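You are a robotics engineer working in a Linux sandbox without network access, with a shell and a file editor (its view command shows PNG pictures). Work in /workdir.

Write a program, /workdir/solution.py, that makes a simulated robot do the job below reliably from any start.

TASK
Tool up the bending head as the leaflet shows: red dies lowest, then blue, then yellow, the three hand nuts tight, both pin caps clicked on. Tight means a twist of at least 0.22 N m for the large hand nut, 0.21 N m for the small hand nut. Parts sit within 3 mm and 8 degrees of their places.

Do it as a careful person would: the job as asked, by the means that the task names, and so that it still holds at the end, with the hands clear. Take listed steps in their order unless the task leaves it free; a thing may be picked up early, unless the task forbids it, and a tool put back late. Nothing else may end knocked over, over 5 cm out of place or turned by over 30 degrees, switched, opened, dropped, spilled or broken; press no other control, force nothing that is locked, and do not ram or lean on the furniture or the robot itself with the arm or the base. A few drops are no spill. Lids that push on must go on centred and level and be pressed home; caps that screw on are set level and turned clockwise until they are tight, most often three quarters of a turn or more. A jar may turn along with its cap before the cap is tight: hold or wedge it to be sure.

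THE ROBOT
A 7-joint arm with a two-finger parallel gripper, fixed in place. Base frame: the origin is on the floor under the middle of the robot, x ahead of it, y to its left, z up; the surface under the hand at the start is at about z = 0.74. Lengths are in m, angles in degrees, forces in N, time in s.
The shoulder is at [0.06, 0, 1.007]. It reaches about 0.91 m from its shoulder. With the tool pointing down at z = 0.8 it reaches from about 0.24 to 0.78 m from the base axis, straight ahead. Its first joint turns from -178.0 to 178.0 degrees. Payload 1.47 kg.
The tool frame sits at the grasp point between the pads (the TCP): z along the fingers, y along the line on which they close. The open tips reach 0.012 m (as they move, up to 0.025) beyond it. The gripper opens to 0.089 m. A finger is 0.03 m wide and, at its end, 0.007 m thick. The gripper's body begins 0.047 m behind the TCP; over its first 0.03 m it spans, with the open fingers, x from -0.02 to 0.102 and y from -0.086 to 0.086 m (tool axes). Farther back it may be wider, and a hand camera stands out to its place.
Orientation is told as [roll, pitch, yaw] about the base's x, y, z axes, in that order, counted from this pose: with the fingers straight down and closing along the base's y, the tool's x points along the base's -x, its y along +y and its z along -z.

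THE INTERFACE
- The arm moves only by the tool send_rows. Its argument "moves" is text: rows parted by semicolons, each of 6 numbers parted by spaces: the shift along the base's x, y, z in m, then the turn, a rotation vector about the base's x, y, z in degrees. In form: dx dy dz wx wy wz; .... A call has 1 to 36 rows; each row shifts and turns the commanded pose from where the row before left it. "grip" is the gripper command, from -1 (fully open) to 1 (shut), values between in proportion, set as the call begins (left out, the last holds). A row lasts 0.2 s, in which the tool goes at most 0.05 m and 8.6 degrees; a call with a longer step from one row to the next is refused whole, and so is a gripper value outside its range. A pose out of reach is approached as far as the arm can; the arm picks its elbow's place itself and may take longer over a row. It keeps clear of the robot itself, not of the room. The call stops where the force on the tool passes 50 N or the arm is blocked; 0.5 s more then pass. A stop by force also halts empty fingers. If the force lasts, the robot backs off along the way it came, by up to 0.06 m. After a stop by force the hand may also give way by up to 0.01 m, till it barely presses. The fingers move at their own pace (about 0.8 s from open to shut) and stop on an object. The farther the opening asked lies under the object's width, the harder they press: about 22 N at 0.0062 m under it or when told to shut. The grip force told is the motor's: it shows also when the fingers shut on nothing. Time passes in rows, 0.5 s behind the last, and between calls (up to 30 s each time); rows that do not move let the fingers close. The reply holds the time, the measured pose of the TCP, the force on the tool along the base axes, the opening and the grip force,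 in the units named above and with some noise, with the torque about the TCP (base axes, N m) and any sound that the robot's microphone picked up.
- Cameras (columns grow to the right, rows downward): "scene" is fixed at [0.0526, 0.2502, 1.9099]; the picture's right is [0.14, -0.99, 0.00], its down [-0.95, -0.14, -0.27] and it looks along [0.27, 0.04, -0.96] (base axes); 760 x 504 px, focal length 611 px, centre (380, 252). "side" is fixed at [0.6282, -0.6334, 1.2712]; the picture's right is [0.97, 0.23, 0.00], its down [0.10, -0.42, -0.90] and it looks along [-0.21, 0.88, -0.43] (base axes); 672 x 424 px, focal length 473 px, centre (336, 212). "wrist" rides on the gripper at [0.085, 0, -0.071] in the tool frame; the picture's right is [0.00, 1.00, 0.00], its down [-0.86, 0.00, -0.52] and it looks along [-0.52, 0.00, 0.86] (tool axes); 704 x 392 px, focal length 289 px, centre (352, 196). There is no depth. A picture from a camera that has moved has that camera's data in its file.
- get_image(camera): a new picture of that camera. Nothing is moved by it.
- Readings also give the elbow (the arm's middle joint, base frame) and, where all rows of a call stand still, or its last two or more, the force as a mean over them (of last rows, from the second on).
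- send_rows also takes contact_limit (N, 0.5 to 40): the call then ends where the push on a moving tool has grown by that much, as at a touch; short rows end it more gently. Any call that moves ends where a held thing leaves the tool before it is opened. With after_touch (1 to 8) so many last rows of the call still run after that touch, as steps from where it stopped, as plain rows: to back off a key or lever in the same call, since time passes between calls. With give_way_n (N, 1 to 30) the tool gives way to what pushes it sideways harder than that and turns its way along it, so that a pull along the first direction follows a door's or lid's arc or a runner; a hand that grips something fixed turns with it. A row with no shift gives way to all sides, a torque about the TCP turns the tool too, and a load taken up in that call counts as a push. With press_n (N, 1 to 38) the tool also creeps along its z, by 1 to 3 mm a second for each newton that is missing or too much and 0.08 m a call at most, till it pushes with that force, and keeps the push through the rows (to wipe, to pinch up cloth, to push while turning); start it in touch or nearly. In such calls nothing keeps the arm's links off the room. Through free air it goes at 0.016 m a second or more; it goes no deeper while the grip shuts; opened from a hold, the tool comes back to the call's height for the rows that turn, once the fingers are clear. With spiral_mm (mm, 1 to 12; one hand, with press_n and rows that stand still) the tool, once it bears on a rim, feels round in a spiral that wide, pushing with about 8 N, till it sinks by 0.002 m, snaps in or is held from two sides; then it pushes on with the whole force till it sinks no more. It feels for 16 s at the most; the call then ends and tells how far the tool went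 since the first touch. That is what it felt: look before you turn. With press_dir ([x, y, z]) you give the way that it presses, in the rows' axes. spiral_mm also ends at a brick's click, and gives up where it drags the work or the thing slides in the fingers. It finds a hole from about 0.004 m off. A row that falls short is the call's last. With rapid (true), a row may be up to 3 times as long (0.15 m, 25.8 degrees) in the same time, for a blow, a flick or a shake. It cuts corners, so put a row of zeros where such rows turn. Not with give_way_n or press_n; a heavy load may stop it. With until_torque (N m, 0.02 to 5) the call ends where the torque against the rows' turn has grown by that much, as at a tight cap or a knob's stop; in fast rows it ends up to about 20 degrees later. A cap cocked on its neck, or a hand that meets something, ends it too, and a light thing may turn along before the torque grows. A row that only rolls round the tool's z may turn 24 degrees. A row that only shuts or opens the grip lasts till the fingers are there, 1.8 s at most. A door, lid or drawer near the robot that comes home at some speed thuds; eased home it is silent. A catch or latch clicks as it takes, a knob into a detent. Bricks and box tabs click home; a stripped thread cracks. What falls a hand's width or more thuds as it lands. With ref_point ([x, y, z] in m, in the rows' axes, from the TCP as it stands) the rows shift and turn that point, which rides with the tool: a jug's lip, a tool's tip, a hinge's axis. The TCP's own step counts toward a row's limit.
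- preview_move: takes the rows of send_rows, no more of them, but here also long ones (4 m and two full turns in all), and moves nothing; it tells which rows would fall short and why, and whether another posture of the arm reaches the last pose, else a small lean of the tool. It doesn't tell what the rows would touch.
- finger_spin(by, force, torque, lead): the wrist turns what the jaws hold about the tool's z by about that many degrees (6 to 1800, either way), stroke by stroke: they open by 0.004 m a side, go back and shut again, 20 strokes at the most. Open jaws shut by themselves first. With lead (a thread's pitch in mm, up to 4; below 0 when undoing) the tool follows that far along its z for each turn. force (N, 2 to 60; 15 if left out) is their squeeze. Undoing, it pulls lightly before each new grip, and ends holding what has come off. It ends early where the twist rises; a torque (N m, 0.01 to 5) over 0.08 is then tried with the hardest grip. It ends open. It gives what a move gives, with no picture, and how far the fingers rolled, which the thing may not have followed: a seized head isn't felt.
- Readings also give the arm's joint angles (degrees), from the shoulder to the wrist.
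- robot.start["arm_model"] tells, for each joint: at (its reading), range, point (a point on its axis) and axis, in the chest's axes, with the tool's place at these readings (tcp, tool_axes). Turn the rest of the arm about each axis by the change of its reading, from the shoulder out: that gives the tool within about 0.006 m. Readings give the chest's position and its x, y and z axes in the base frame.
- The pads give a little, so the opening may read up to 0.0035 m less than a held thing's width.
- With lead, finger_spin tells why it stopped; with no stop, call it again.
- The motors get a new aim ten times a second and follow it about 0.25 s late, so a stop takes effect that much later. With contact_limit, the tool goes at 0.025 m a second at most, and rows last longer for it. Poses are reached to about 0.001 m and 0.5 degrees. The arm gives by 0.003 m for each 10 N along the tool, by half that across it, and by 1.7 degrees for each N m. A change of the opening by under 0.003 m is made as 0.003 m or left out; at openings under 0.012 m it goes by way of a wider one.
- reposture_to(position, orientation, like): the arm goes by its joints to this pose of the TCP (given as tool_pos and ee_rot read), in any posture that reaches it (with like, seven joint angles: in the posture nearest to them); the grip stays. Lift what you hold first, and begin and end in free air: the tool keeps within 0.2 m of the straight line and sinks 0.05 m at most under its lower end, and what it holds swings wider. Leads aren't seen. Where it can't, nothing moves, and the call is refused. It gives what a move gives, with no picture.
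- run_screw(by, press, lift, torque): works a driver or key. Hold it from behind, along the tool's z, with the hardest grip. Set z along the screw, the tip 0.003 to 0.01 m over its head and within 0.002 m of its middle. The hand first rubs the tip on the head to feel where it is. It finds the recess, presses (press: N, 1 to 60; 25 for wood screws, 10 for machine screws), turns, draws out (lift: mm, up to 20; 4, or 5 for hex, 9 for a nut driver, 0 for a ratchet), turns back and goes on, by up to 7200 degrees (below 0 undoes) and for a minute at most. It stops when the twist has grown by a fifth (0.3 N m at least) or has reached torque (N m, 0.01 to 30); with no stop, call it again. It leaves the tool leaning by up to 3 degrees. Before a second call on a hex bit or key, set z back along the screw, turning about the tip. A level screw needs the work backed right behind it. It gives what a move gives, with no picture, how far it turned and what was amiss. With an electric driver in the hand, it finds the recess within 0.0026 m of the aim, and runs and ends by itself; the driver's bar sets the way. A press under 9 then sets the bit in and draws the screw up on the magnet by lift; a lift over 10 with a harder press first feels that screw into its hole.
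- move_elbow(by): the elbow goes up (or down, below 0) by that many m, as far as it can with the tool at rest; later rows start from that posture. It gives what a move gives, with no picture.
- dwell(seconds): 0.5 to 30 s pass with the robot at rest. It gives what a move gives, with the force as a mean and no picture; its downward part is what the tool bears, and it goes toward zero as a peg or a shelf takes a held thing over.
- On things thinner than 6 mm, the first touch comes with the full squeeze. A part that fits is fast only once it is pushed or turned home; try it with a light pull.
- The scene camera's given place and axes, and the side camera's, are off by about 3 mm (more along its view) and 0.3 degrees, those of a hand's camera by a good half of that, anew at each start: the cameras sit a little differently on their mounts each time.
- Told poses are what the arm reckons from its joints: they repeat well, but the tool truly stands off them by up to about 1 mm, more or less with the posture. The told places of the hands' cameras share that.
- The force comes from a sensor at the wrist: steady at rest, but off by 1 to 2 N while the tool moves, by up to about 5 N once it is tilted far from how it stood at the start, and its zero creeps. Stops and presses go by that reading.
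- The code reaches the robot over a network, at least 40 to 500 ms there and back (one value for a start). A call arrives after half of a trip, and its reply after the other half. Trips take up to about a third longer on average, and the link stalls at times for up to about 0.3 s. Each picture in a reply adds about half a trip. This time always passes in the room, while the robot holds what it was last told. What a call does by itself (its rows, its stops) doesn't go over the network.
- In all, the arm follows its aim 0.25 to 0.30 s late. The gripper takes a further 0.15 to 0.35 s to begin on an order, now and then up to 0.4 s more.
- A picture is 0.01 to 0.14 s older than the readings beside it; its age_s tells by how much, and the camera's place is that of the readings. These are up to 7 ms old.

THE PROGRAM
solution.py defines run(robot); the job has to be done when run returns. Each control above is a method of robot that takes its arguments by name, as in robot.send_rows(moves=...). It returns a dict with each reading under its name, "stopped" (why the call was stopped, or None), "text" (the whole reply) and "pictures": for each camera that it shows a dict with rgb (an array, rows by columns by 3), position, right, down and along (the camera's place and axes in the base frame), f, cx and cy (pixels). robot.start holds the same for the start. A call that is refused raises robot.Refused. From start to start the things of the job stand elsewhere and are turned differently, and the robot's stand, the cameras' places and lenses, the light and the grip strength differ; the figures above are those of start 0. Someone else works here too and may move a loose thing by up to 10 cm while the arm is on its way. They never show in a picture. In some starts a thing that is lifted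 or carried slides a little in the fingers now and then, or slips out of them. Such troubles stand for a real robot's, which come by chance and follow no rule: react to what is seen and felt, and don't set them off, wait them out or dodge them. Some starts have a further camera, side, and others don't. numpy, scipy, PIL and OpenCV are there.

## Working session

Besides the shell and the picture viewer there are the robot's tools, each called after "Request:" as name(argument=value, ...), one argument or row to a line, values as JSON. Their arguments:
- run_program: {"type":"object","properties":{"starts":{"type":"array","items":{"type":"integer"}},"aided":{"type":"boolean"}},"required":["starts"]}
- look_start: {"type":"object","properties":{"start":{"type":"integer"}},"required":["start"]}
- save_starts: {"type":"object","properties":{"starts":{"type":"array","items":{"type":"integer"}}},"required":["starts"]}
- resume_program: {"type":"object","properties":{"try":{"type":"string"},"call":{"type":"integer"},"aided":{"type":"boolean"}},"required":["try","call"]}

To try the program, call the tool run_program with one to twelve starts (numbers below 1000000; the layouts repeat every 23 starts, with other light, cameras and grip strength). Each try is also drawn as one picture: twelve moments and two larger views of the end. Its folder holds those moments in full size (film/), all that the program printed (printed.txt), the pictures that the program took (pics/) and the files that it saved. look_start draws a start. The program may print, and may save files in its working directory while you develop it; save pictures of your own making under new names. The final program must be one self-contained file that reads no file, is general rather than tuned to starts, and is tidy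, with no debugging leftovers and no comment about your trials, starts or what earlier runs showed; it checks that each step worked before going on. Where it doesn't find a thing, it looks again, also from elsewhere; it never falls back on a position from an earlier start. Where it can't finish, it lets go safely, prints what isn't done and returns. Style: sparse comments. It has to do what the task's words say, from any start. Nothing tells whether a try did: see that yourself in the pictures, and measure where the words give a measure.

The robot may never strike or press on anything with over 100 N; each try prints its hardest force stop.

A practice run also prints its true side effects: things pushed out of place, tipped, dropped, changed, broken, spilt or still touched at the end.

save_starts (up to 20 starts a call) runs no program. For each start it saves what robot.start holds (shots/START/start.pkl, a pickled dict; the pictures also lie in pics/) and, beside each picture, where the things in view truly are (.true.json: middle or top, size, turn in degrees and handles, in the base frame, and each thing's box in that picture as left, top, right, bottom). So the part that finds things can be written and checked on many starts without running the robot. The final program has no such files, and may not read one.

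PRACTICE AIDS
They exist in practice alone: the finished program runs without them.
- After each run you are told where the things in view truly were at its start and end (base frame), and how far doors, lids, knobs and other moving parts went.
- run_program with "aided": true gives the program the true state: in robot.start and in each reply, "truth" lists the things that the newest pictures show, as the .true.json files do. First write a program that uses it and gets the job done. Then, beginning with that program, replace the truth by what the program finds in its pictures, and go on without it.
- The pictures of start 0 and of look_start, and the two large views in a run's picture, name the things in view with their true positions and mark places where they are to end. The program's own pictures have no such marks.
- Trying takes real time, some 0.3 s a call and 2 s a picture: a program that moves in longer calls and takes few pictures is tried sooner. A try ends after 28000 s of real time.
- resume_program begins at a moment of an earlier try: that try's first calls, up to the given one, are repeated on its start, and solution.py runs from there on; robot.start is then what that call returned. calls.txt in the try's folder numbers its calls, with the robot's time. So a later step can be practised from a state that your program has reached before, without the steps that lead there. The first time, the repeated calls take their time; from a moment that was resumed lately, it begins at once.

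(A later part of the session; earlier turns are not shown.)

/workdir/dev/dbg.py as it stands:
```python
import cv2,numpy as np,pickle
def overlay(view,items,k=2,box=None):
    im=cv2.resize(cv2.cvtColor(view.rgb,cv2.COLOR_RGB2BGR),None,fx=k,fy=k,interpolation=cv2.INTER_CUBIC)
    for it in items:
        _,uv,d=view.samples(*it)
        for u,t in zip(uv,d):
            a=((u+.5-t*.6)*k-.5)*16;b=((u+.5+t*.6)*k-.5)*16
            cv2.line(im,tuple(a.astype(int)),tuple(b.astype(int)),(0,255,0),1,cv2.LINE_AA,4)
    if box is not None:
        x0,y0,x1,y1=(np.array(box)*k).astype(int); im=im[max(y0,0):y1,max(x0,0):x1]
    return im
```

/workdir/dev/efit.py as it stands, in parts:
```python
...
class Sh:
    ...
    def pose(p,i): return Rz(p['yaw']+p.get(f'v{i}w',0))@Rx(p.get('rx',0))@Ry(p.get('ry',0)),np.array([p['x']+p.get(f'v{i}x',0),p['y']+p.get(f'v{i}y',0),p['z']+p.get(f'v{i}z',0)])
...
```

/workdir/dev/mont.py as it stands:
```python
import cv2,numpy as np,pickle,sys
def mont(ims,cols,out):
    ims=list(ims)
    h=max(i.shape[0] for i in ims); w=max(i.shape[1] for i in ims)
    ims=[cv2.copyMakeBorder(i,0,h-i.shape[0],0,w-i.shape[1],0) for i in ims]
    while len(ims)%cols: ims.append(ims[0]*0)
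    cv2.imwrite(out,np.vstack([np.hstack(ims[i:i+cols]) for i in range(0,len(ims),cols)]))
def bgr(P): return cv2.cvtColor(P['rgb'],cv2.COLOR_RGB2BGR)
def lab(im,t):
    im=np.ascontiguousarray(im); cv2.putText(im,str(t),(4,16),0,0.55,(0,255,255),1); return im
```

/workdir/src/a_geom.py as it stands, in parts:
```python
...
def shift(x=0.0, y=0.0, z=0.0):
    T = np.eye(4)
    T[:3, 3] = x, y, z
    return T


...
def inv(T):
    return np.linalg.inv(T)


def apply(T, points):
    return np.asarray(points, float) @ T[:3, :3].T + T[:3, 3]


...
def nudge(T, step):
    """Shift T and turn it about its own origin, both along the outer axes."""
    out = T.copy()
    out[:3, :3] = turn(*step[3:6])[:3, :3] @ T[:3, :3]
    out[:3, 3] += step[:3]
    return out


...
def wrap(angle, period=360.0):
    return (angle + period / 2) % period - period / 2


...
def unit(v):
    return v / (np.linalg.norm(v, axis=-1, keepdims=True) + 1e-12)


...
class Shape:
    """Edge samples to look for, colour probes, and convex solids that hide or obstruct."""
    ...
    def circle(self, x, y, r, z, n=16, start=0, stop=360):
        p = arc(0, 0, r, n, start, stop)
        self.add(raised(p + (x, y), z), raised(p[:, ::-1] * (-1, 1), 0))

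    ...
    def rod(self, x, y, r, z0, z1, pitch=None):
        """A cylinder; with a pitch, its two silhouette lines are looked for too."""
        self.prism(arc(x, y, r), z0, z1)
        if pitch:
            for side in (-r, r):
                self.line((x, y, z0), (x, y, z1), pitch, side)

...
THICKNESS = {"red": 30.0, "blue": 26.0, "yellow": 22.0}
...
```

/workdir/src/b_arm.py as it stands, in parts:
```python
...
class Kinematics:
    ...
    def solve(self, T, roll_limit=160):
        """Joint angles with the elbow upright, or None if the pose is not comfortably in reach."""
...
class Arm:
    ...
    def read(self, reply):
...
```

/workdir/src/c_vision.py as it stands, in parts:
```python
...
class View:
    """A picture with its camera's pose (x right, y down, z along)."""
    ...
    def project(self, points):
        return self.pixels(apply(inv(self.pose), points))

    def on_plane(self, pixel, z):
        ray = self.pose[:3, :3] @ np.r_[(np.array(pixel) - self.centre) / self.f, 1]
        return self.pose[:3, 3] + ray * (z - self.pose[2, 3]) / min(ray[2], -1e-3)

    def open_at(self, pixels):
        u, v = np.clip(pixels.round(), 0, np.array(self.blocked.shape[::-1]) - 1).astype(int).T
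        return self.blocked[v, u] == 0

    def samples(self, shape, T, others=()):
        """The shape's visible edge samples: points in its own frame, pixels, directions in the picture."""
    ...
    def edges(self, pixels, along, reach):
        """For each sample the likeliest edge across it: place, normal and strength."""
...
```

View /workdir/tmp/a.png

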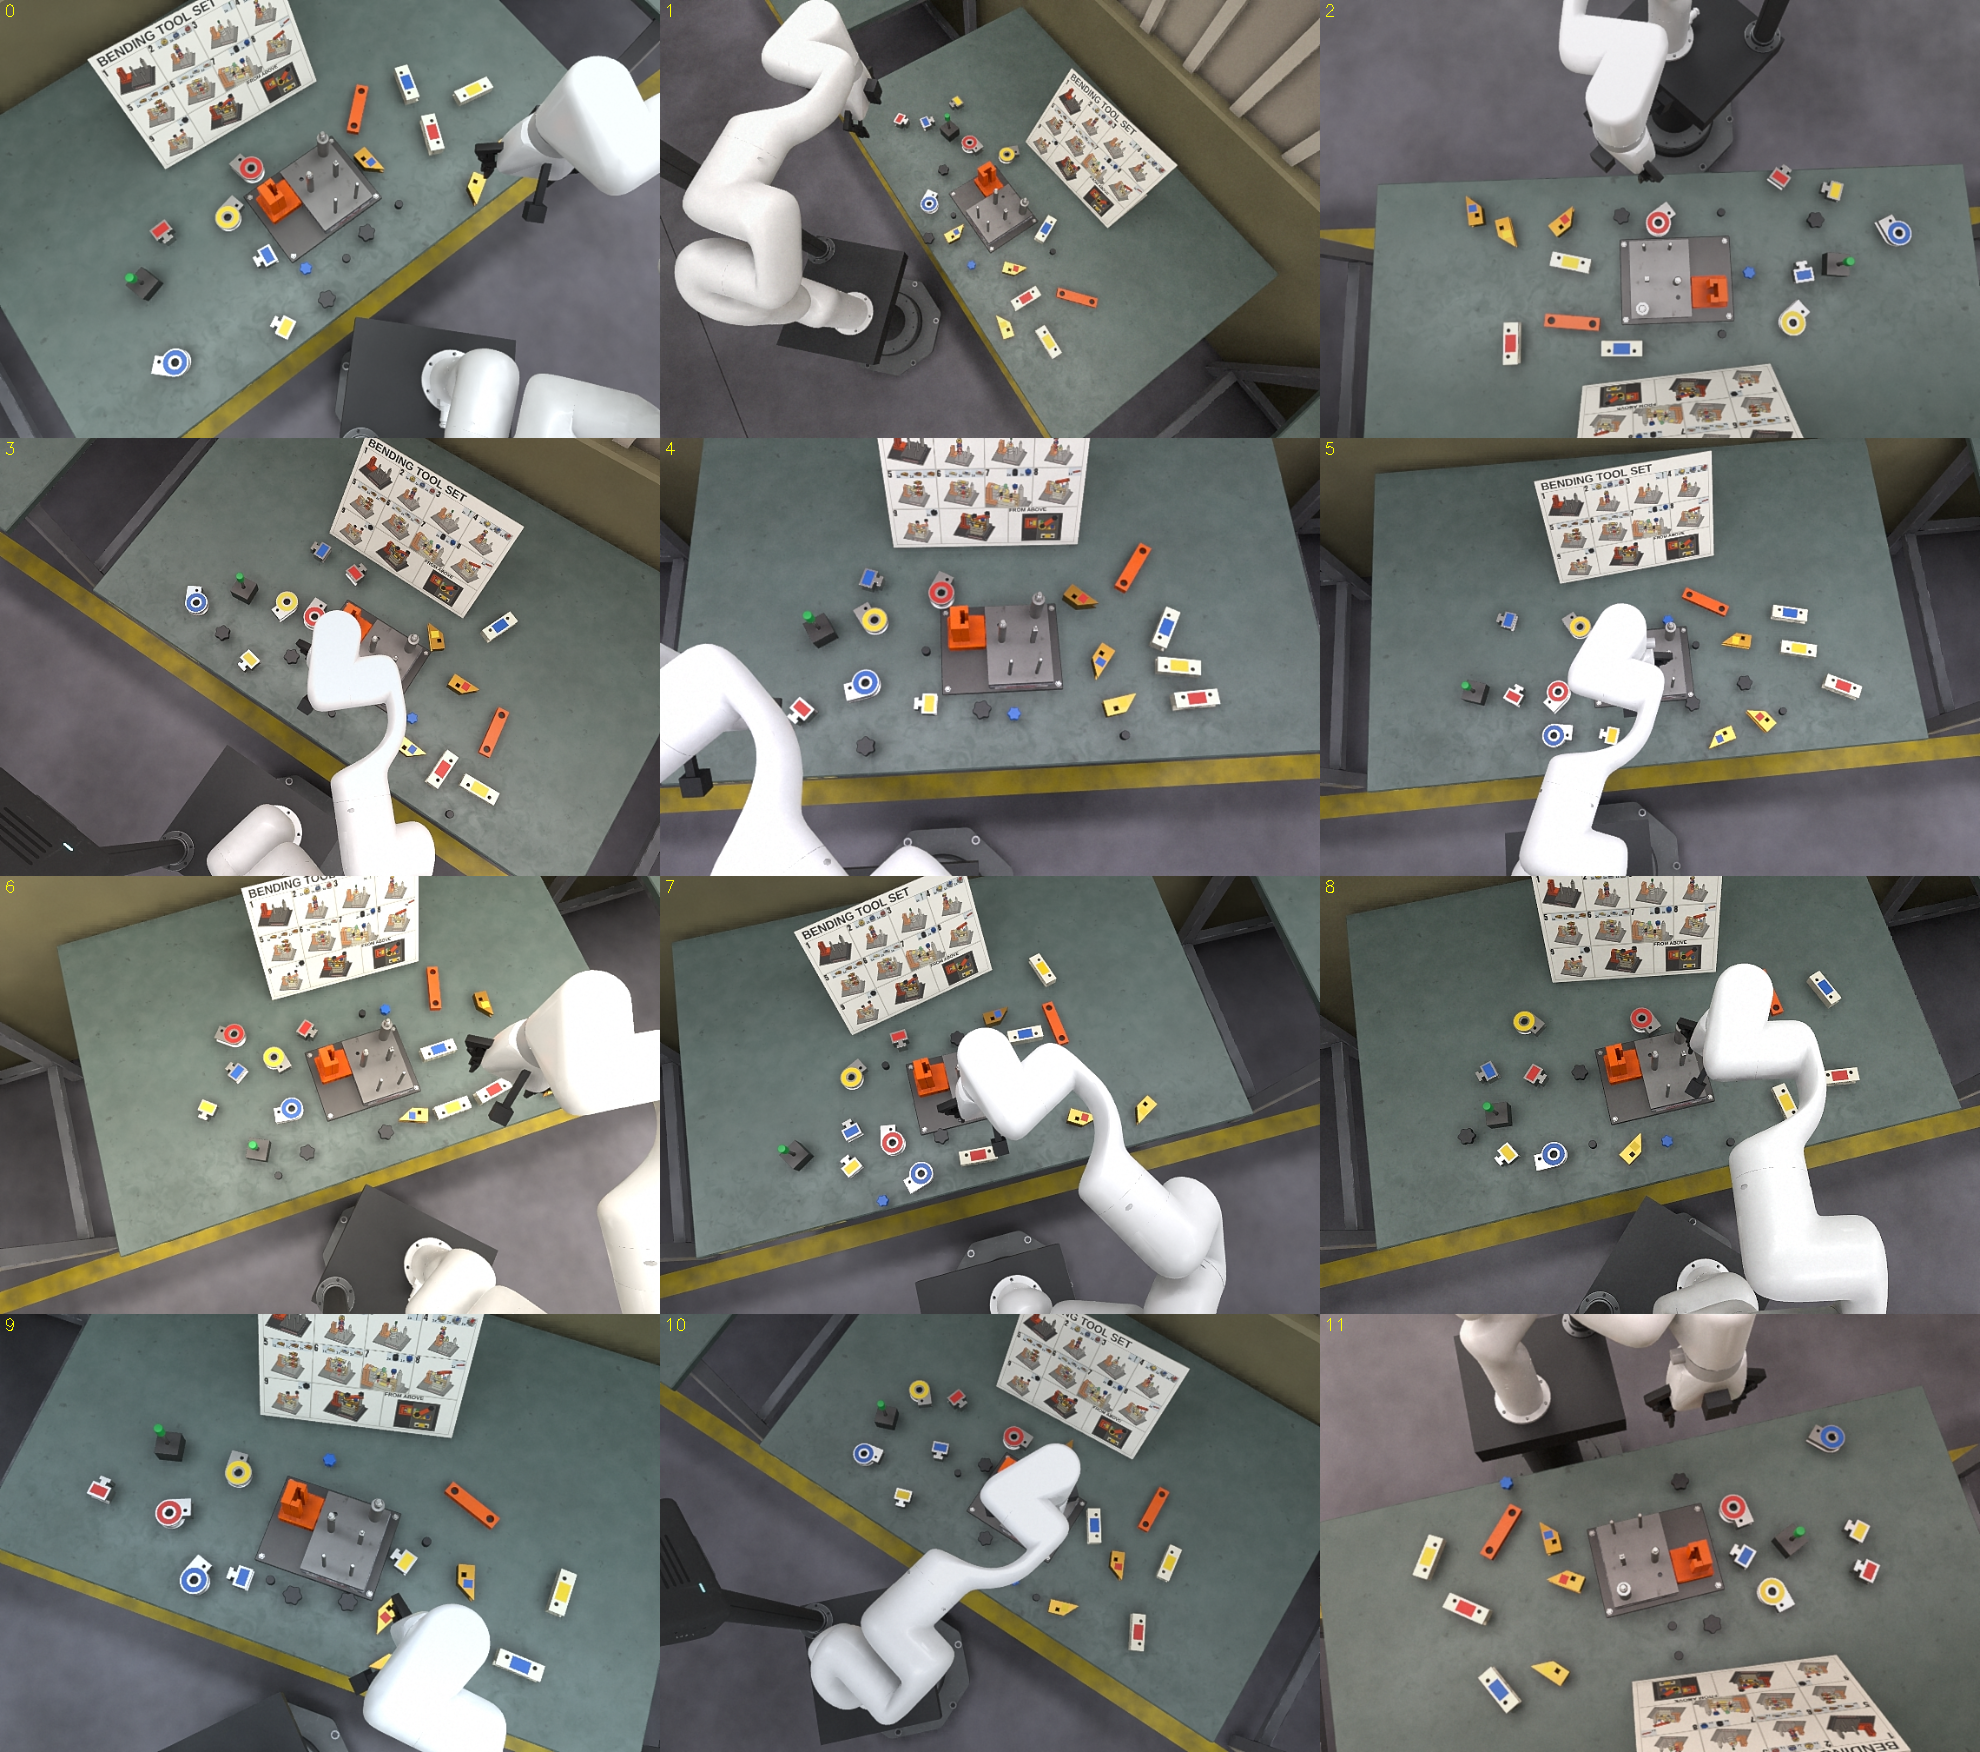

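View /workdir/tmp/b.png

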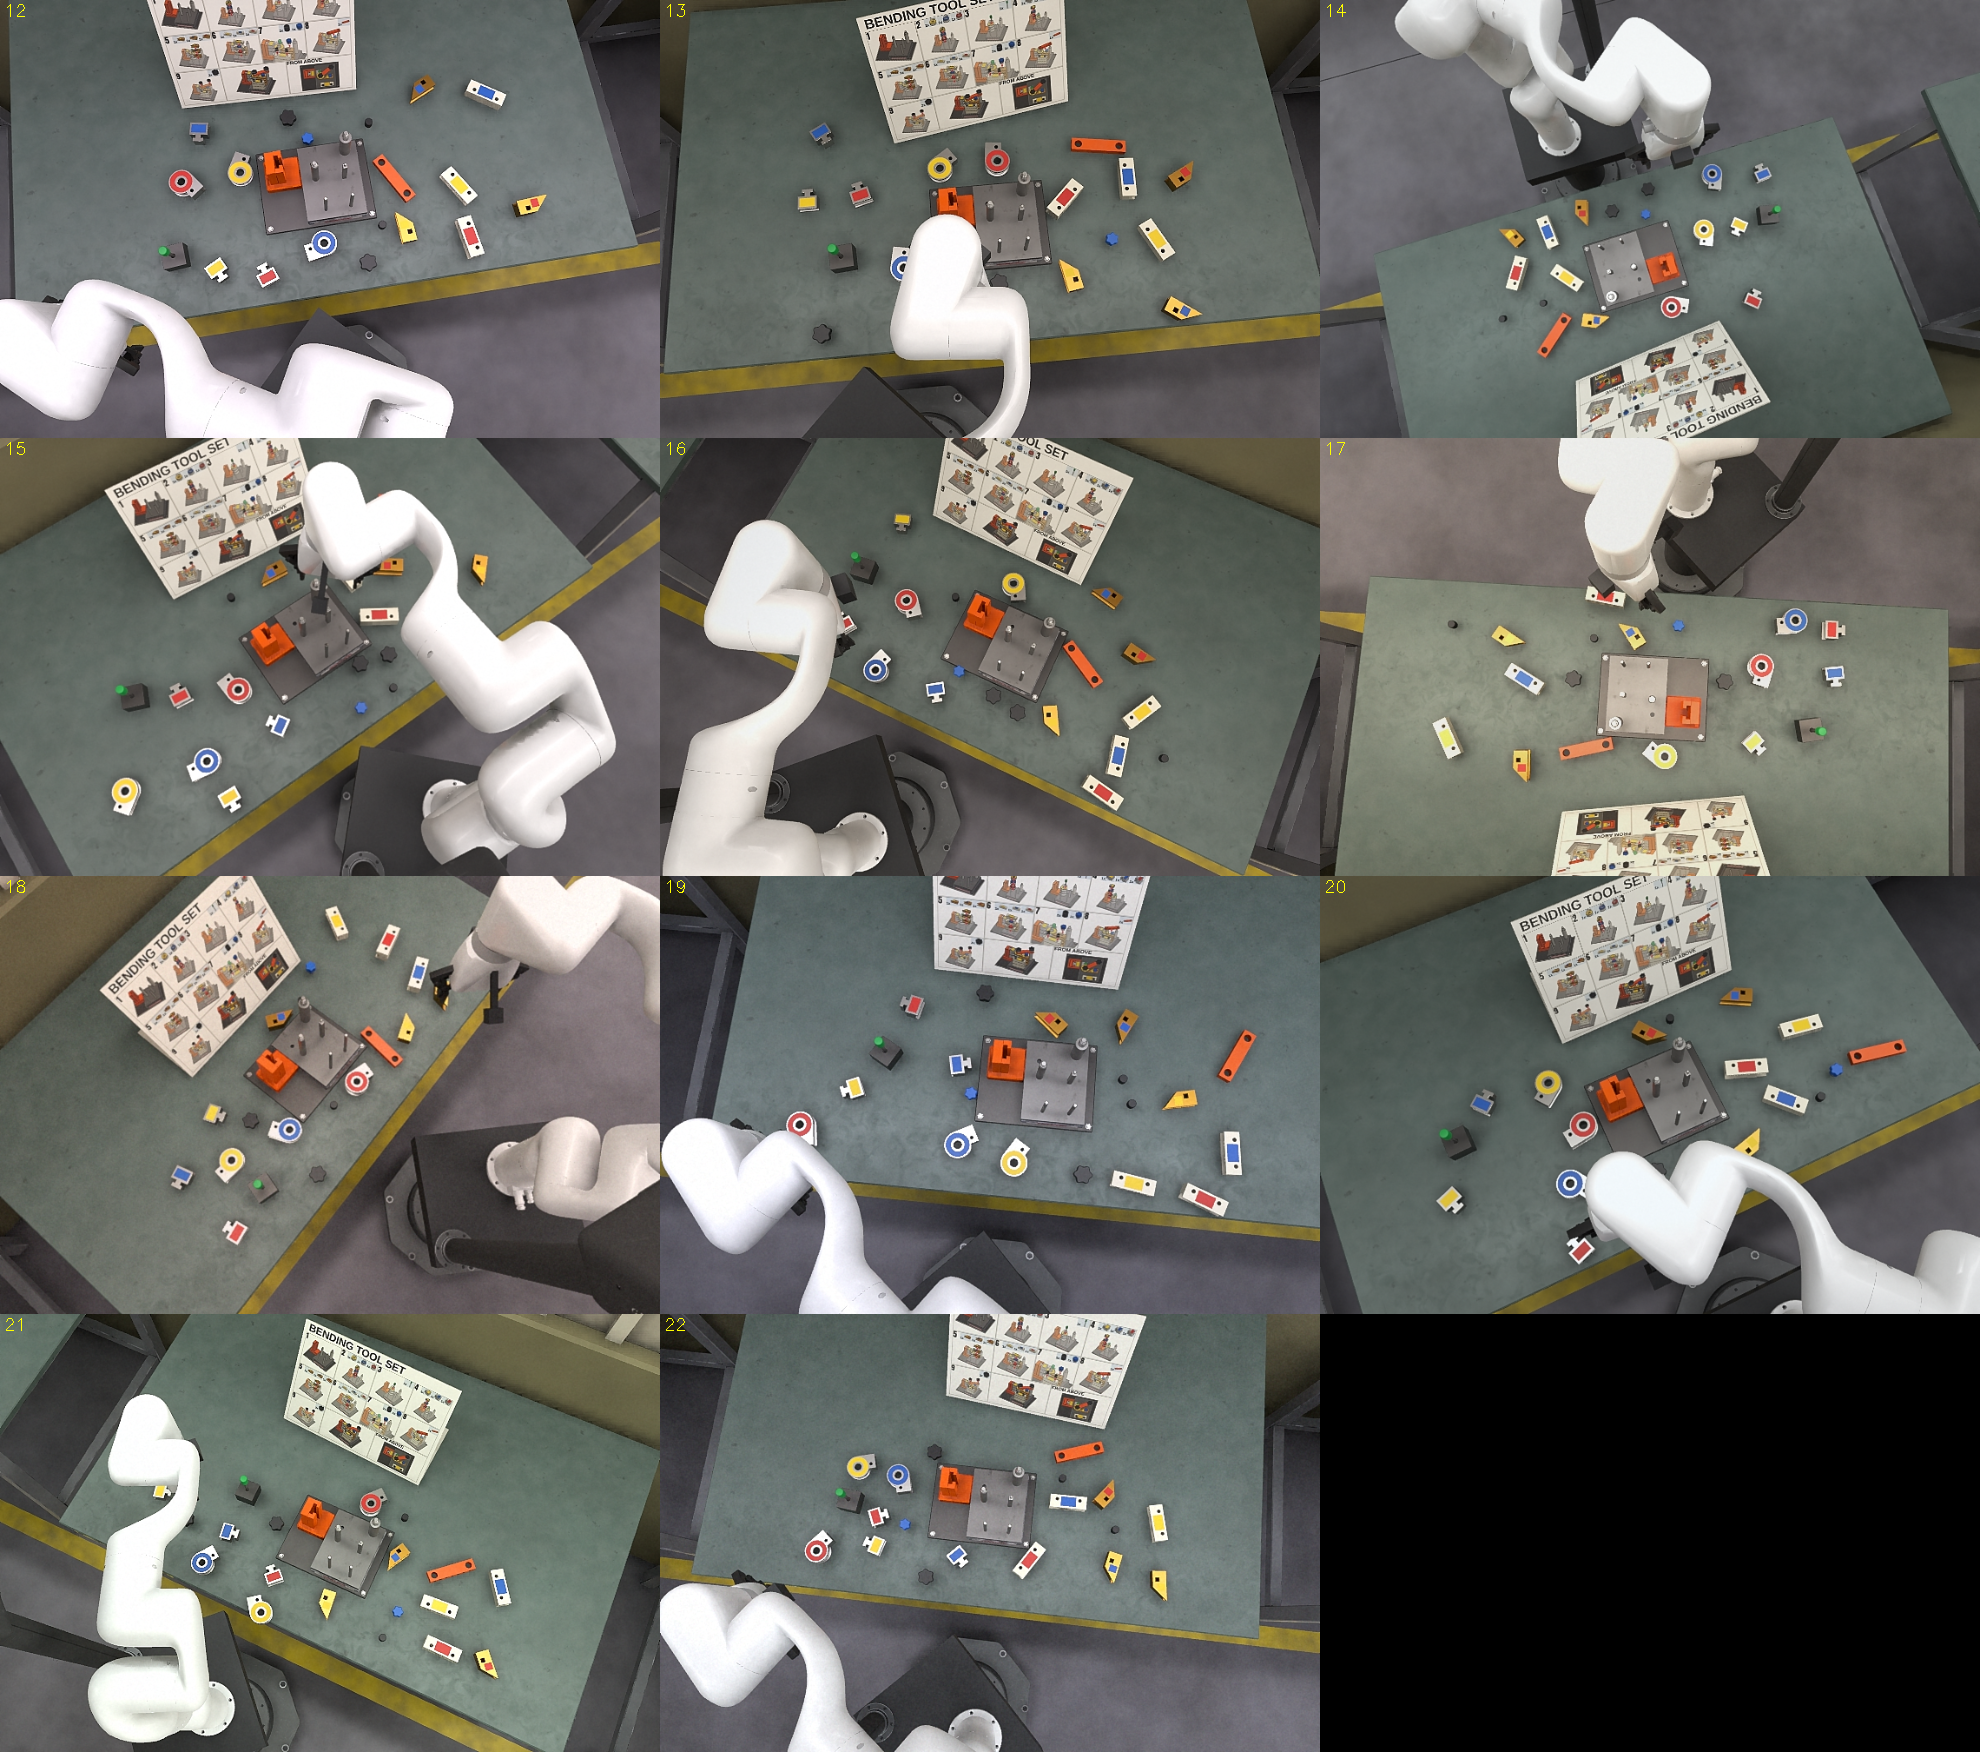

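```bash
cd /workdir && cat > dev/data.py <<'EOF'
import sys,json,pickle,numpy as np,cv2,glob,time
sys.path.insert(0,'/workdir/dev')
from mont import *
np.set_printoptions(precision=2,suppress=True,linewidth=200)
def load(files):
    g={}
    exec(compile(''.join(open('/workdir/src/'+f).read() for f in files),'all','exec'),g); return g
SIZES=dict(large='red',medium='blue',small='yellow')
OFF=dict(bend=(0,-7.5),clamp=(-7,0),wiper=(14.5,5),pressure=(0,-5))
def truth_poses(things,g):
    out={}
    for t in things:
        w=t['name'].split(); T=g['flat'](t['centre'][0]*1000,t['centre'][1]*1000,t['foot_top_z'][0]*1000,t['yaw'])
        if w[-1]=='die': out[SIZES[w[0]]+' '+w[1]+' die']=T@g['shift'](*OFF[w[1]])
        else: out[t['name']]=T
    return out
def start(s): return pickle.load(open(f'/workdir/shots/{s}/start.pkl','rb'))
def truth(s,cam='scene'): return json.load(open(f'/workdir/shots/{s}/pics/000_{cam}.true.json'))['things']
EOF
cat > tmp/col.py <<'EOF'
import sys; sys.path.insert(0,'/workdir/dev')
from data import *
g=load(['a_geom.py','b_arm.py','c_vision.py']); globals().update(g)
rows={}
for s in range(23):
  st=start(s); TP=truth_poses(truth(s),g)
  for cam in ('scene','wrist'):
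    P=st['pictures'][cam]; v=View(P) if cam=='scene' else View(P,np.eye(4),88)
    bg=cv2.medianBlur(v.rgb,61 if cam=='scene' else 91).astype(np.float32)
    for n,T in TP.items():
        w=n.split()
        if w[-1]=='die':
            h=THICKNESS[w[0]]; c={'bend':(0,-20),'clamp':(15,0),'wiper':(-17,-8),'pressure':(0,5)}[w[1]]; pts=[(w[0],(*c,h))]
            if w[1]=='wiper': pts.append(('brass',(13,-14,h)))
            if w[1]=='pressure': pts.append(('cream',(38,12,h)))
        else: pts=[{'tie bar':('orange',(0,0,16)),'drive pin':('green',(0,0,107)),'large hand nut':('dark',(0,0,26)),'small hand nut':('nutblue',(0,0,26))}[n]]
        pts.append(('table',(0,0,26)))
        for k,p in pts:
            uv=v.project(apply(T,[p]))
            if not v.open_at(uv)[0] or apply(inv(v.pose)@T,p)[2]<0: continue
            x,y=uv[0].round().astype(int); c=(bg if k=='table' else v.image)[y,x]
            if c.min()>170 and np.ptp(c)<30 and k!='cream': continue
            hsv=cv2.cvtColor(np.float32([[c]])/255,cv2.COLOR_RGB2HSV)[0,0]
            b=bg[y,x]; rel=c/b
            rows.setdefault(k,[]).append([wrap(hsv[0]-160)+160 if k!='red' else wrap(hsv[0]),hsv[1],hsv[2],rel.mean(),rel[1]/(rel[0]+rel[2])*2])
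for k,r in rows.items():
    r=np.array(r); print(k,len(r))
    for i,n in enumerate(['hue','sat','val','rel','relg']): print('    ',n,np.percentile(r[:,i],[0,3,10,50,90,97,100]))
EOF
python3 tmp/col.py
```

```text
red 160
     hue [-174.72   -0.84    0.32    2.45    6.96   15.16   50.82]
     sat [0.03 0.14 0.5  0.67 0.77 0.8  0.92]
     val [0.09 0.64 0.73 0.83 0.99 1.   1.  ]
     rel [0.17 0.96 1.02 1.09 1.23 1.64 1.85]
     relg [0.35 0.38 0.42 0.52 0.71 0.93 1.13]
table 611
     hue [ 16.98  43.64  68.57 135.   174.   186.67 255.  ]
     sat [0.03 0.04 0.06 0.09 0.13 0.17 0.45]
     val [0.3  0.35 0.38 0.45 0.54 0.59 0.69]
     rel [1. 1. 1. 1. 1. 1. 1.]
     relg [1. 1. 1. 1. 1. 1. 1.]
blue 137
     hue [ 24.53 216.73 217.59 220.12 223.66 230.53 257.44]
     sat [0.14 0.22 0.36 0.62 0.72 0.75 0.77]
     val [0.39 0.56 0.65 0.76 0.87 0.95 1.  ]
     rel [0.87 1.08 1.11 1.16 1.28 1.48 1.73]
     relg [0.74 0.77 0.78 0.8  0.87 0.92 1.  ]
yellow 149
     hue [ 37.21  45.31  46.87  50.42  59.78  62.97 169.33]
     sat [0.05 0.23 0.5  0.67 0.77 0.84 0.89]
     val [0.46 0.68 0.84 0.95 1.   1.   1.  ]
     rel [0.75 1.11 1.43 1.58 1.68 1.77 1.88]
     relg [0.93 1.03 1.14 1.26 1.34 1.38 1.55]
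brass 117
     hue [ 22.04  30.4   32.95  38.9   54.35  60.76 209.44]
     sat [0.07 0.2  0.36 0.65 0.76 0.79 0.84]
     val [0.1  0.37 0.48 0.84 1.   1.   1.  ]
     rel [0.18 0.72 0.82 1.35 1.68 1.77 1.87]
     relg [0.91 0.95 0.98 1.05 1.15 1.18 1.23]
cream 117
     hue [-15.02  25.7   38.17  54.08 140.83 244.25 315.39]
     sat [0.   0.   0.   0.07 0.14 0.16 0.19]
     val [0.1  0.48 0.8  0.94 1.   1.   1.  ]
     rel [0.32 1.   1.5  2.02 2.26 2.33 2.44]
     relg [0.91 0.91 0.92 0.96 0.99 1.   1.05]
green 34
     hue [126.79 126.83 127.9  134.98 137.71 138.61 139.02]
     sat [0.15 0.2  0.37 0.59 0.71 0.73 0.75]
     val [0.38 0.43 0.48 0.67 0.76 0.79 0.87]
     rel [0.65 0.74 0.9  1.01 1.12 1.14 1.15]
     relg [1.02 1.16 1.38 1.9  2.43 2.47 2.68]
orange 39
     hue [15.16 15.86 16.22 18.47 21.55 23.6  23.74]
     sat [0.58 0.6  0.65 0.78 0.86 0.87 0.88]
     val [0.74 0.78 0.83 0.95 1.   1.   1.  ]
     rel [1.12 1.14 1.21 1.27 1.31 1.32 1.35]
     relg [0.65 0.66 0.66 0.69 0.82 0.84 0.85]
nutblue 40
     hue [ 19.3  214.47 216.78 219.34 221.21 221.85 223.53]
     sat [0.3  0.44 0.54 0.62 0.75 0.76 1.  ]
     val [0.57 0.64 0.72 0.8  0.92 0.99 1.  ]
     rel [0.67 0.94 1.14 1.21 1.32 1.36 1.45]
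     relg [0.8  0.8  0.8  0.82 0.84 0.86 0.9 ]
dark 38
     hue [-14.45 -11.73   0.9  115.72 289.04 316.12 319.38]
     sat [0.01 0.02 0.02 0.05 0.11 0.13 0.21]
     val [0.18 0.21 0.22 0.31 0.39 0.42 0.47]
     rel [0.47 0.52 0.59 0.71 0.78 0.82 0.83]
     relg [0.89 0.9  0.91 0.93 0.95 0.95 0.96]
```

```bash
cd /workdir && cat dev/fitparts.py | head -70; cat dev/tri.py; python3 -c "
import sys; sys.path.insert(0,'dev')
from mont import *
S=pickle.load(open('runs/004_start0/shots.pkl','rb'))
print([(i,p['tag']) for i,p in enumerate(S)])
mont([lab(cv2.resize(bgr(S[i])[96:296,227:477],None,fx=2,fy=2,interpolation=cv2.INTER_CUBIC),i) for i in range(40,48)],4,'tmp/a.png')"
```

```text
from efit import *
S=pickle.load(open('/workdir/runs/004_start0/shots.pkl','rb'))
for P in S: P['mask']=FM
hp=pickle.load(open('/workdir/tmp/head2.pkl','rb')); cal={f'c{k}':hp[f'c{k}'] for k in range(6)}
T={}
for P in S:
    for t in P['truth']: T[t['name']]=t
def bend(p):
    s=Sh(); g=type('o',(),p); h=g.h
    s.circ(0,0,g.r1,h,36); s.circ(0,0,g.r2,h,24); s.circ(0,0,g.r3,h,16); s.circ(0,0,g.r,h,30,185,425)
    s.poly([(g.x1,27),(g.x1,g.y1),(g.x0,g.y1),(g.x0,0)],h,8,close=False); s.circ(g.dx,g.dy,g.dr,h,12)
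    return s.done()
def clamp(p):
    s=Sh(); g=type('o',(),p); h=g.h
    s.poly([(0,-g.w),(g.x1,-g.w),(g.x1,g.w),(0,g.w),(0,g.n),(g.x2,g.n),(g.x2,g.t),(g.x3,g.t),(g.x3,-g.t),(g.x2,-g.t),(g.x2,-g.n),(0,-g.n)],h,5)
    s.poly(rect(g.l0,g.l1,g.m0,g.m1),h,8); return s.done()
def wiper(p):
    s=Sh(); g=type('o',(),p); h=g.h
    s.poly([(g.x0,g.y0),(g.x1,g.y0),(g.x1,g.y1),(g.x2,g.y1)],h,12); s.poly(rect(-g.q,g.q,-g.q,g.q),h,5)
    s.poly(rect(g.l0,g.l1,g.m0,g.m1),h,8); return s.done()
def press(p):
    s=Sh(); g=type('o',(),p); h=g.h
    s.poly(rect(g.x0,g.x1,g.y0,g.y1),h,12); s.circ(g.d,0,g.r,h,16); s.circ(-g.d,0,g.r,h,16)
    s.poly(rect(g.l0,g.l1,g.m0,g.m1),h,10); return s.done()
def bar(p):
    s=Sh(); g=type('o',(),p); h=g.h
    s.poly(rect(g.x0,g.x1,g.y0,g.y1),h,12); s.circ(g.d,0,g.r,h,16); s.circ(-g.d,0,g.r2,h,16); return s.done()
def pin(p):
    s=Sh(); g=type('o',(),p)
    s.sil(0,0,g.r,g.h0,g.h-2,8); s.sil(0,0,g.q,g.bz,g.h0,12); s.rod(0,0,g.r,g.h0,g.h); s.circ(0,0,g.r1,g.h,20); s.circ(0,0,g.r,g.h0,20)
    s.poly(rect(-g.b,g.b,-g.b,g.b),g.bz,8); s.poly(rect(-g.b,g.b,-g.b,g.b),0,8);s.solid(rect(-g.b,g.b,-g.b,g.b),0,g.bz); s.circ(0,0,g.hr,g.bz,12); s.rod(0,0,g.q,0,g.h0)
    return s.done()
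def nut(p):
    s=Sh(); g=type('o',(),p); a=np.radians(np.arange(72)*5+2.5)
    for z,dr in ((g.h,0),(g.h0,g.dr)):
        f=lambda a:np.c_[np.cos(a),np.sin(a),0*a]*(g.r+dr+g.a*np.cos(6*a)+g.b*np.cos(12*a))[:,None]+[0,0,z]
        t=f(a+.001)-f(a); s.add(f(a),t/np.linalg.norm(t,axis=1)[:,None])
    s.rod(0,0,g.r-g.a,g.h0,g.h); s.circ(0,0,g.q,0,24); s.rod(0,0,g.q,0,g.h0); return s.done()
def cap(p):
    s=Sh(); g=type('o',(),p); s.circ(0,0,g.r1,g.h,32); s.circ(0,0,g.r0,0,32); s.sil(0,0,g.r,0,g.h,8); s.rod(0,0,g.r,0,g.h,); return s.done()
T['cap']=dict(centre=[.4165,.157,.75],yaw=0)
jobs=[('medium bend die',bend,(0,-7.4),dict(h=26,r=28,r1=25.5,r2=14,r3=9.3,x0=-28,x1=8.3,y1=44,dx=-3,dy=33,dr=4.2)),
('small clamp die',clamp,(-7,-.3),dict(h=22,w=21,x1=29.7,n=6,x2=-8.3,t=12,x3=-16,l0=5,l1=25,m0=-17,m1=17)),
('small wiper die',wiper,(14.3,4.3),dict(h=22,x0=-50,y0=-21,x1=21,y1=11,x2=-18,q=5.3,l0=-26,l1=-9,m0=-18,m1=1.3)),
('large pressure die',press,(-.8,-4.3),dict(h=30,x0=-45,x1=45,y0=-11,y1=21,d=28,r=4.6,l0=-19,l1=19,m0=-7,m1=17)),
('tie bar',bar,(0,0),dict(h=16,x0=-61.5,x1=61.5,y0=-14,y1=14,d=46.5,r=8.6,r2=8.6)),
('drive pin',pin,(0,0),dict(h=113,r=9,r1=8,h0=85,q=3.7,b=25,bz=35,hr=4.7)),
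('small hand nut',nut,(0,0),dict(h=26,h0=12,r=12.5,a=1.3,b=0,dr=0,q=8)),
('large hand nut',nut,(0,0),dict(h=26,h0=12,r=18,a=2,b=0,dr=0,q=12)),
('cap',cap,(0,0),dict(h=20,r=9,r1=8.5,r0=8.5))]
if __name__=='__main__':
  ims=[]
  for name,m,o,d in jobs:
    t=T[name]; c=np.array(t['centre'])*1000+Rz(t['yaw'])@[*o,0]
    V=[P for P in S if P['tag']==name]
    par={**cal,**d,'x':c[0],'y':c[1],'z':740.,'yaw':t['yaw']}
    vs=[f'v{i}{a}' for i in range(len(V)) for a in 'xyz']; pr={k:(0,0.3) for k in vs}
    print(name,t['centre'],t['yaw'])
    par=fit(m,par,['x','y','yaw'],V,(12,8,5) if m in(cap,) else (4,3),verbose=False)
    par=fit(m,par,['x','y','yaw']+list(d)+vs,V,(6,4,3,2,1.5) if m in (pin,cap,nut) else (2,1.5,1.5),pr)
    im=draw(m,par,V,2,4); k=480/max(im.shape); ims.append(cv2.resize(im,None,fx=k,fy=k))
  mont(ims,3,'/workdir/tmp/a.png')
import sys; sys.path.insert(0,'/workdir/dev')
from base import *
S=pickle.load(open('runs/004_start0/shots.pkl','rb'))
def ray(i,x,y):
    P=S[i]; u=703-x%704; v=391-y%392
    d=P['along']+(u+.5-P['cx'])/P['f']*P['right']+(v+.5-P['cy'])/P['f']*P['down']
    return P['position'],d/np.linalg.norm(d)
def tri(obs):
    A=np.zeros((3,3));b=np.zeros(3);rs=[ray(*o) for o in obs]
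    for o,d in rs: M=np.eye(3)-np.outer(d,d);A+=M;b+=M@o
    X=np.linalg.solve(A,b)
    return X,max(np.linalg.norm(np.cross(X-o,d)) for o,d in rs)
pts=dict(spindle=[(1,1061,118),(3,1093,540),(5,1046,959),(2,381,520),(4,374,954)],
sq=[(1,1057,233),(3,982,558),(5,1052,895),(2,295,604),(4,300,910)],
tie=[(1,1193,231),(3,937,650),(5,956,873),(2,376,691),(4,194,942)],
pinL=[(1,936,153),(3,1059,471),(5,1177,946),(2,281,489),(4,430,884)],
pinR=[(1,918,243),(3,980,475),(5,1153,880),(4,363,849)],
hole=[(1,1096,200),(3,1089,660),(5,1009,1039),(2,405,626),(4,342,1062)],
pRF=[(1,933,342),(3,967,542)],pRB=[(1,1168,325),(3,947,732)],pLF=[(1,949,179),(3,1107,535),(5,1172,1068)],pLB=[(1,1136,171),(3,1135,718),(5,951,1075)],
bRF=[(1,933,376),(2,198,648)],bRB=[(1,1185,358),(3,929,757)],bLF=[(1,964,126),(3,1181,546)],bLB=[(3,1251,731),(2,515,586)],
hLF=[(1,1053,52),(3,1253,557),(4,544,1097)],hLB=[(1,1110,49),(3,1288,628)],hRB=[(1,1116,76),(3,1228,633),(4,412,1113)],hRF=[(1,1051,80),(3,1200,559),(4,480,1050)],
fRB=[(1,1115,169),(3,1132,691),(4,352,1112)],fRF=[(1,1043,173),(3,1117,608),(4,408,1047)],fLB=[(3,1234,685)  ,(2,489,564)],
boltRB=[(1,1168,346),(3,940,740),(4,214,1026)],boltLF=[(1,973,133),(3,1174,550),(4,534,1047)],boltLB=[(3,1236,716),(2,502,586)],boltRF=[(1,948,363),(3,961,562),(2,210,647)])
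X={k:tri(v) for k,v in pts.items()}
o=X['spindle'][0].copy(); o[2]=0.74
e=X['pRB'][0]-X['pLB'][0]+X['pRF'][0]-X['pLF'][0]; yaw=np.degrees(np.arctan2(e[1],e[0])); print(o,yaw)
for k,(x,r) in X.items(): print(k,np.round(Rz(yaw).T@(x-o)*1000,1),round(r*1000,1))
[(0, 'head'), (1, 'head'), (2, 'head'), (3, 'head'), (4, 'head'), (5, 'head'), (6, 'head'), (7, 'head'), (8, 'head'), (9, 'head'), (10, 'head'), (11, 'head'), (12, 'head'), (13, 'head'), (14, 'medium bend die'), (15, 'medium bend die'), (16, 'medium bend die'), (17, 'medium bend die'), (18, 'small clamp die'), (19, 'small clamp die'), (20, 'small clamp die'), (21, 'small clamp die'), (22, 'small wiper die'), (23, 'small wiper die'), (24, 'small wiper die'), (25, 'small wiper die'), (26, 'large pressure die'), (27, 'large pressure die'), (28, 'large pressure die'), (29, 'large pressure die'), (30, 'tie bar'), (31, 'tie bar'), (32, 'tie bar'), (33, 'tie bar'), (34, 'drive pin'), (35, 'drive pin'), (36, 'drive pin'), (37, 'small hand nut'), (38, 'small hand nut'), (39, 'small hand nut'), (40, 'small hand nut'), (41, 'large hand nut'), (42, 'large hand nut'), (43, 'large hand nut'), (44, 'cap'), (45, 'cap'), (46, 'cap'), (47, 'cap')]
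```

View /workdir/tmp/a.png

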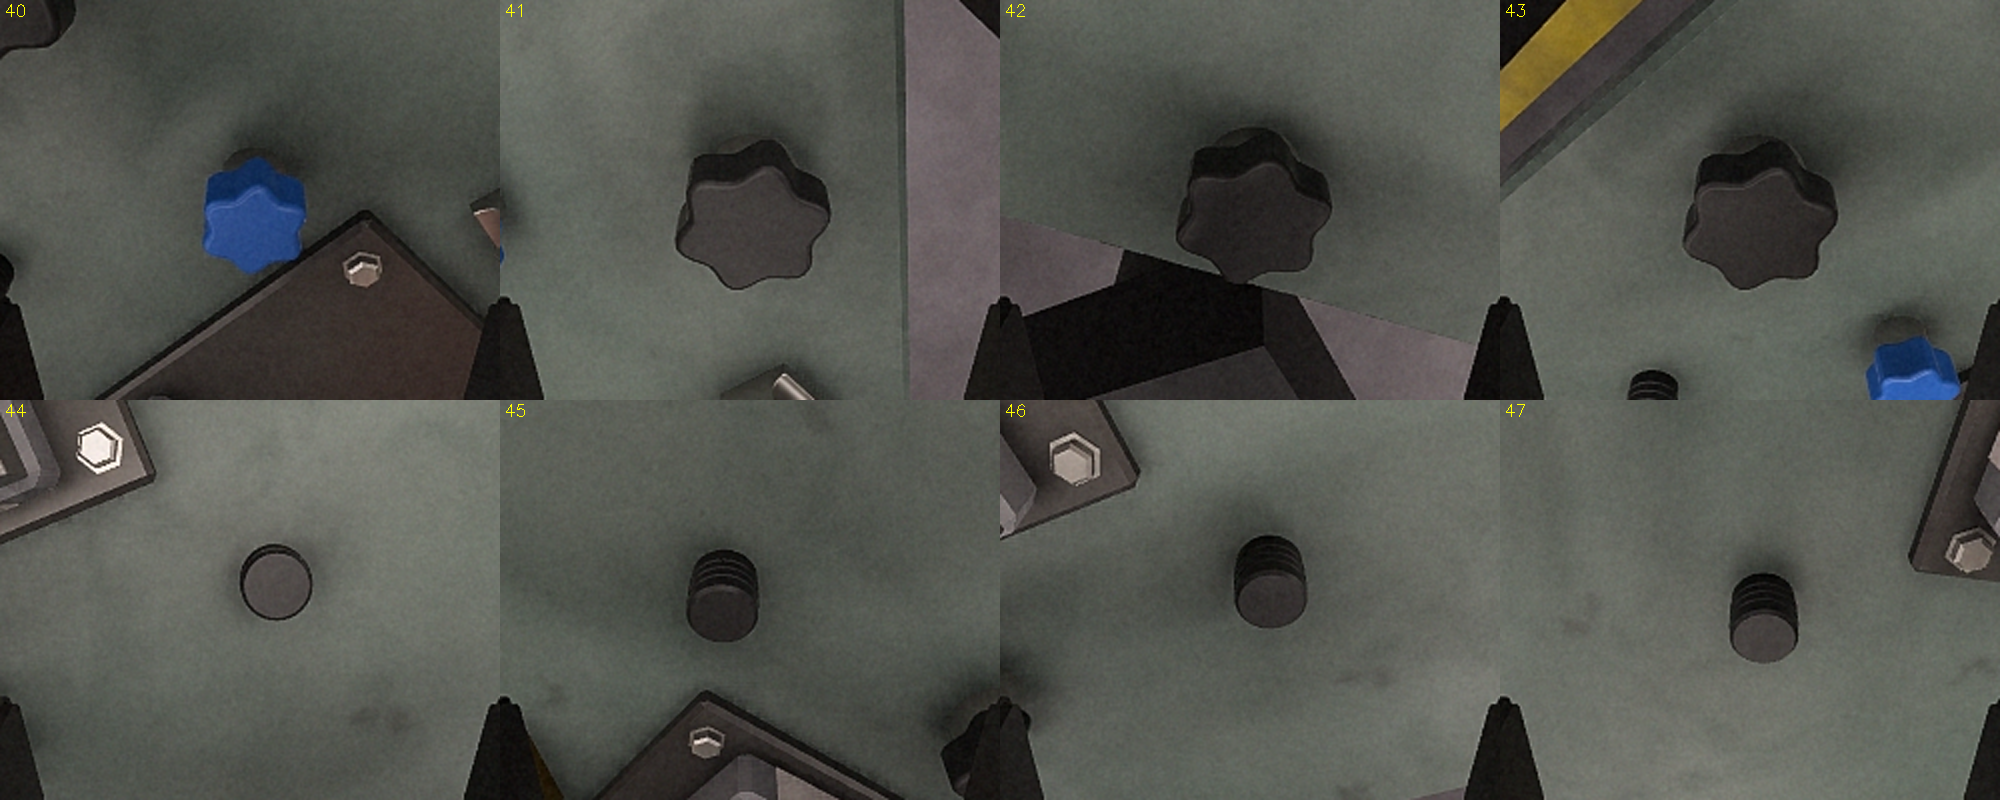

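```bash
cd /workdir && cat > tmp/cap.py <<'EOF'
import sys; sys.path.insert(0,'/workdir/dev')
from data import *
from dbg import overlay
g=load(['a_geom.py','b_arm.py','c_vision.py']); globals().update(g)
S=pickle.load(open('runs/004_start0/shots.pkl','rb'))
L=nudge(np.eye(4),np.array([-0.61,-0.35,-1.83,.01,.01,-.06]))
V=[]
for P in S[44:48]:
    v=View(P,np.eye(4),88); v.pose=v.pose@L; V.append(v)
px=[(227+277/2,96+186/2),(227+223/2,96+212/2),(227+271/2,96+199/2),(227+264/2,96+237/2)]
A=np.zeros((3,3));b=np.zeros(3)
for v,p in zip(V,px):
    o=v.pose[:3,3]; d=unit(v.on_plane(p,740)-o); M=np.eye(3)-np.outer(d,d);A+=M;b+=M@o
X=np.linalg.solve(A,b); print(X)
def cap(h,r1,r,r0):
    s=Shape(); s.circle(0,0,r1,h,32); s.circle(0,0,r0,0.3,32); s.rod(0,0,r,0,h-1,2); return s
T=shift(X[0],X[1],740)
def resid(s,T):
    out=[]
    for v in V:
        p,uv,al=v.samples(s,T); at,n,st=v.edges(uv,al,2.5); r=((uv-at)*n).sum(1); out.append(np.minimum(r**2,1)[st>4])
    return np.concatenate(out).mean()
from scipy.optimize import minimize
f=lambda x:resid(cap(*x[:4]),shift(x[4],x[5],740))
r=minimize(f,[X[2]-740,8,9,8.5,X[0],X[1]],method='Powell',options=dict(xtol=.02)); print(r.x,r.fun)
s=cap(*r.x[:4]); T=shift(*r.x[4:],740)
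mont([overlay(v,[(s,T)],6,(p[0]-35,p[1]-45,p[0]+35,p[1]+25)) for v,p in zip(V,px)],4,'tmp/a.png')
EOF
python3 tmp/cap.py
```

```text
[426.16 152.43 757.15]
[ 18.55   8.05   9.25   8.91 426.25 152.77] 0.17750318685839234
```

View /workdir/tmp/a.png

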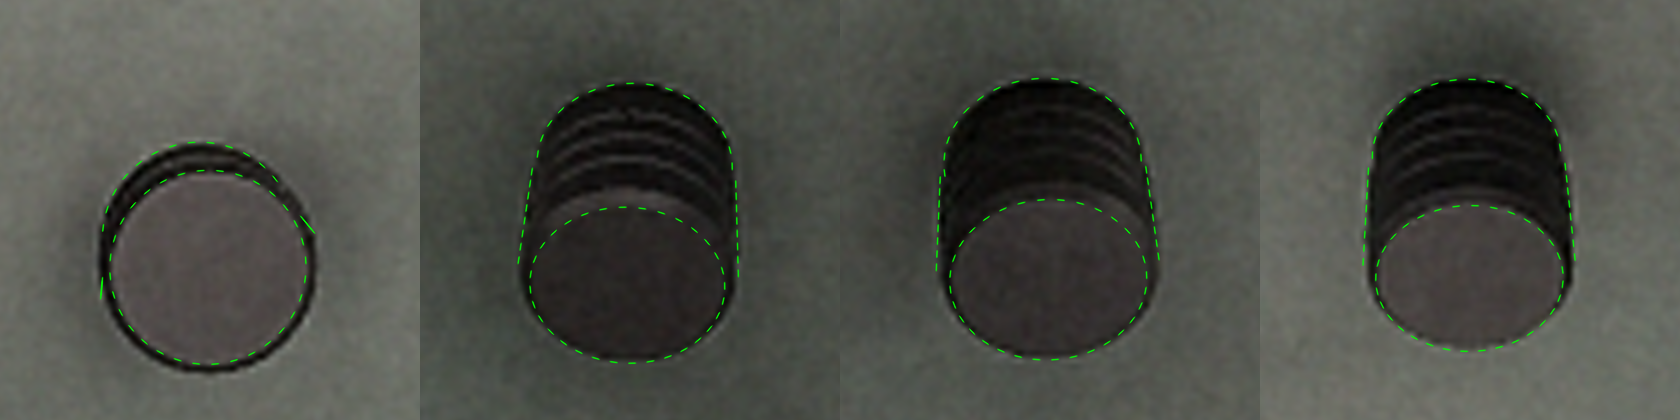

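```bash
cd /workdir && ls runs/003_start0 runs/005_start0 runs/005_start0/pics | head -70; cat runs/005_start0/solution.py | head -40
```

```text
runs/003_start0:
calls.txt
film
film.png
pics
printed.txt
shots.pkl
solution.py

runs/005_start0:
calls.txt
film
film.png
pics
printed.txt
shots.pkl
solution.py

runs/005_start0/pics:
000_scene.json
000_scene.png
000_side.json
000_side.png
000_wrist.json
000_wrist.png
031_wrist.json
031_wrist.png
032_side.json
032_side.png
037_wrist.json
037_wrist.png
042_wrist.json
042_wrist.png
043_side.json
043_side.png
048_wrist.json
048_wrist.png
052_wrist.json
052_wrist.png
057_wrist.json
057_wrist.png
062_wrist.json
062_wrist.png
063_side.json
063_side.png
068_side.json
068_side.png
069_side.json
069_side.png
070_side.json
070_side.png
077_wrist.json
077_wrist.png
078_side.json
078_side.png
import sys; sys.path.insert(0,'/workdir/dev')
from base import *
def run(robot):
    a=Arm(robot); K=Kin(robot.start)
    def rows(rs,**kw):
        a.last=robot.send_rows(moves=';'.join(' '.join('%.6f'%v for v in r) for r in rs),**kw); return a.last
    def show(t): print(t,np.round(a.p*1000,1),a.last['ee_rot'],a.last['ft_force'],a.last['gripper_width'],a.last['grasp_force'],a.last['stopped'],a.last['time'])
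    R=Rz(135)@R0
    jump(a,K,[0.55,-0.17,0.9],R); show('jump')
    for i in range(3): rows([[0]*6]); show('zero')
    for i in range(4): rows([[0.0003,0,0,0,0,0]]); show('+.3x')
    for i in range(3): rows([[0,0,0,0,0,0.2]]); show('+.2yaw')
    for i in range(4): rows([[0,0,-0.01,0,0,0]]); show('down10')
    for i in range(2): rows([[0,0,0.01,0,0,0]]*4); show('up40'); rows([[0,0,-0.01,0,0,0]]*4+[[0]*6]*3); show('down40 z')
    a.last=robot.dwell(seconds=2); show('dwell')
    for i in range(3): a.go([0.55,-0.17,0.86],R); show('go')
    for g in (-1,-0.5,0,0.25,0.5,0.75,1):
        a.go([0.55,-0.17,0.78],R)
        rows([[0]*6],grip=g); show('grip %s'%g)
        a.pic('wrist','grip')
        if g in (-1,0,1): a.pic('side','grip')
        rows([[0,0,-0.004,0,0,0]]*10,contact_limit=3); show('touch')
        if g==0: print(a.last['text'],list(a.last))
    a.go([0.55,-0.17,0.9],R)
    rows([[0]*6],grip=-0.5)
    for yaw in (13,103,193):
        jump(a,K,[0.58,-0.38,1.1],Rz(yaw+60)@R0); a.pic('side','hand')
    jump(a,K,[0.4238,0.3538,0.96],Rz(225)@R0); show('over spindle')
    rows([[0]*6],grip=-0.5)
    a.go([0.4238,0.3538,0.87],Rz(225)@R0); 
    rows([[0,0,-0.004,0,0,0]]*16,contact_limit=3); show('palm'); a.pic('wrist','palm'); a.pic('side','palm')
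    a.go([0.4238,0.3538,0.96],Rz(225)@R0); 
    a.dump()
```

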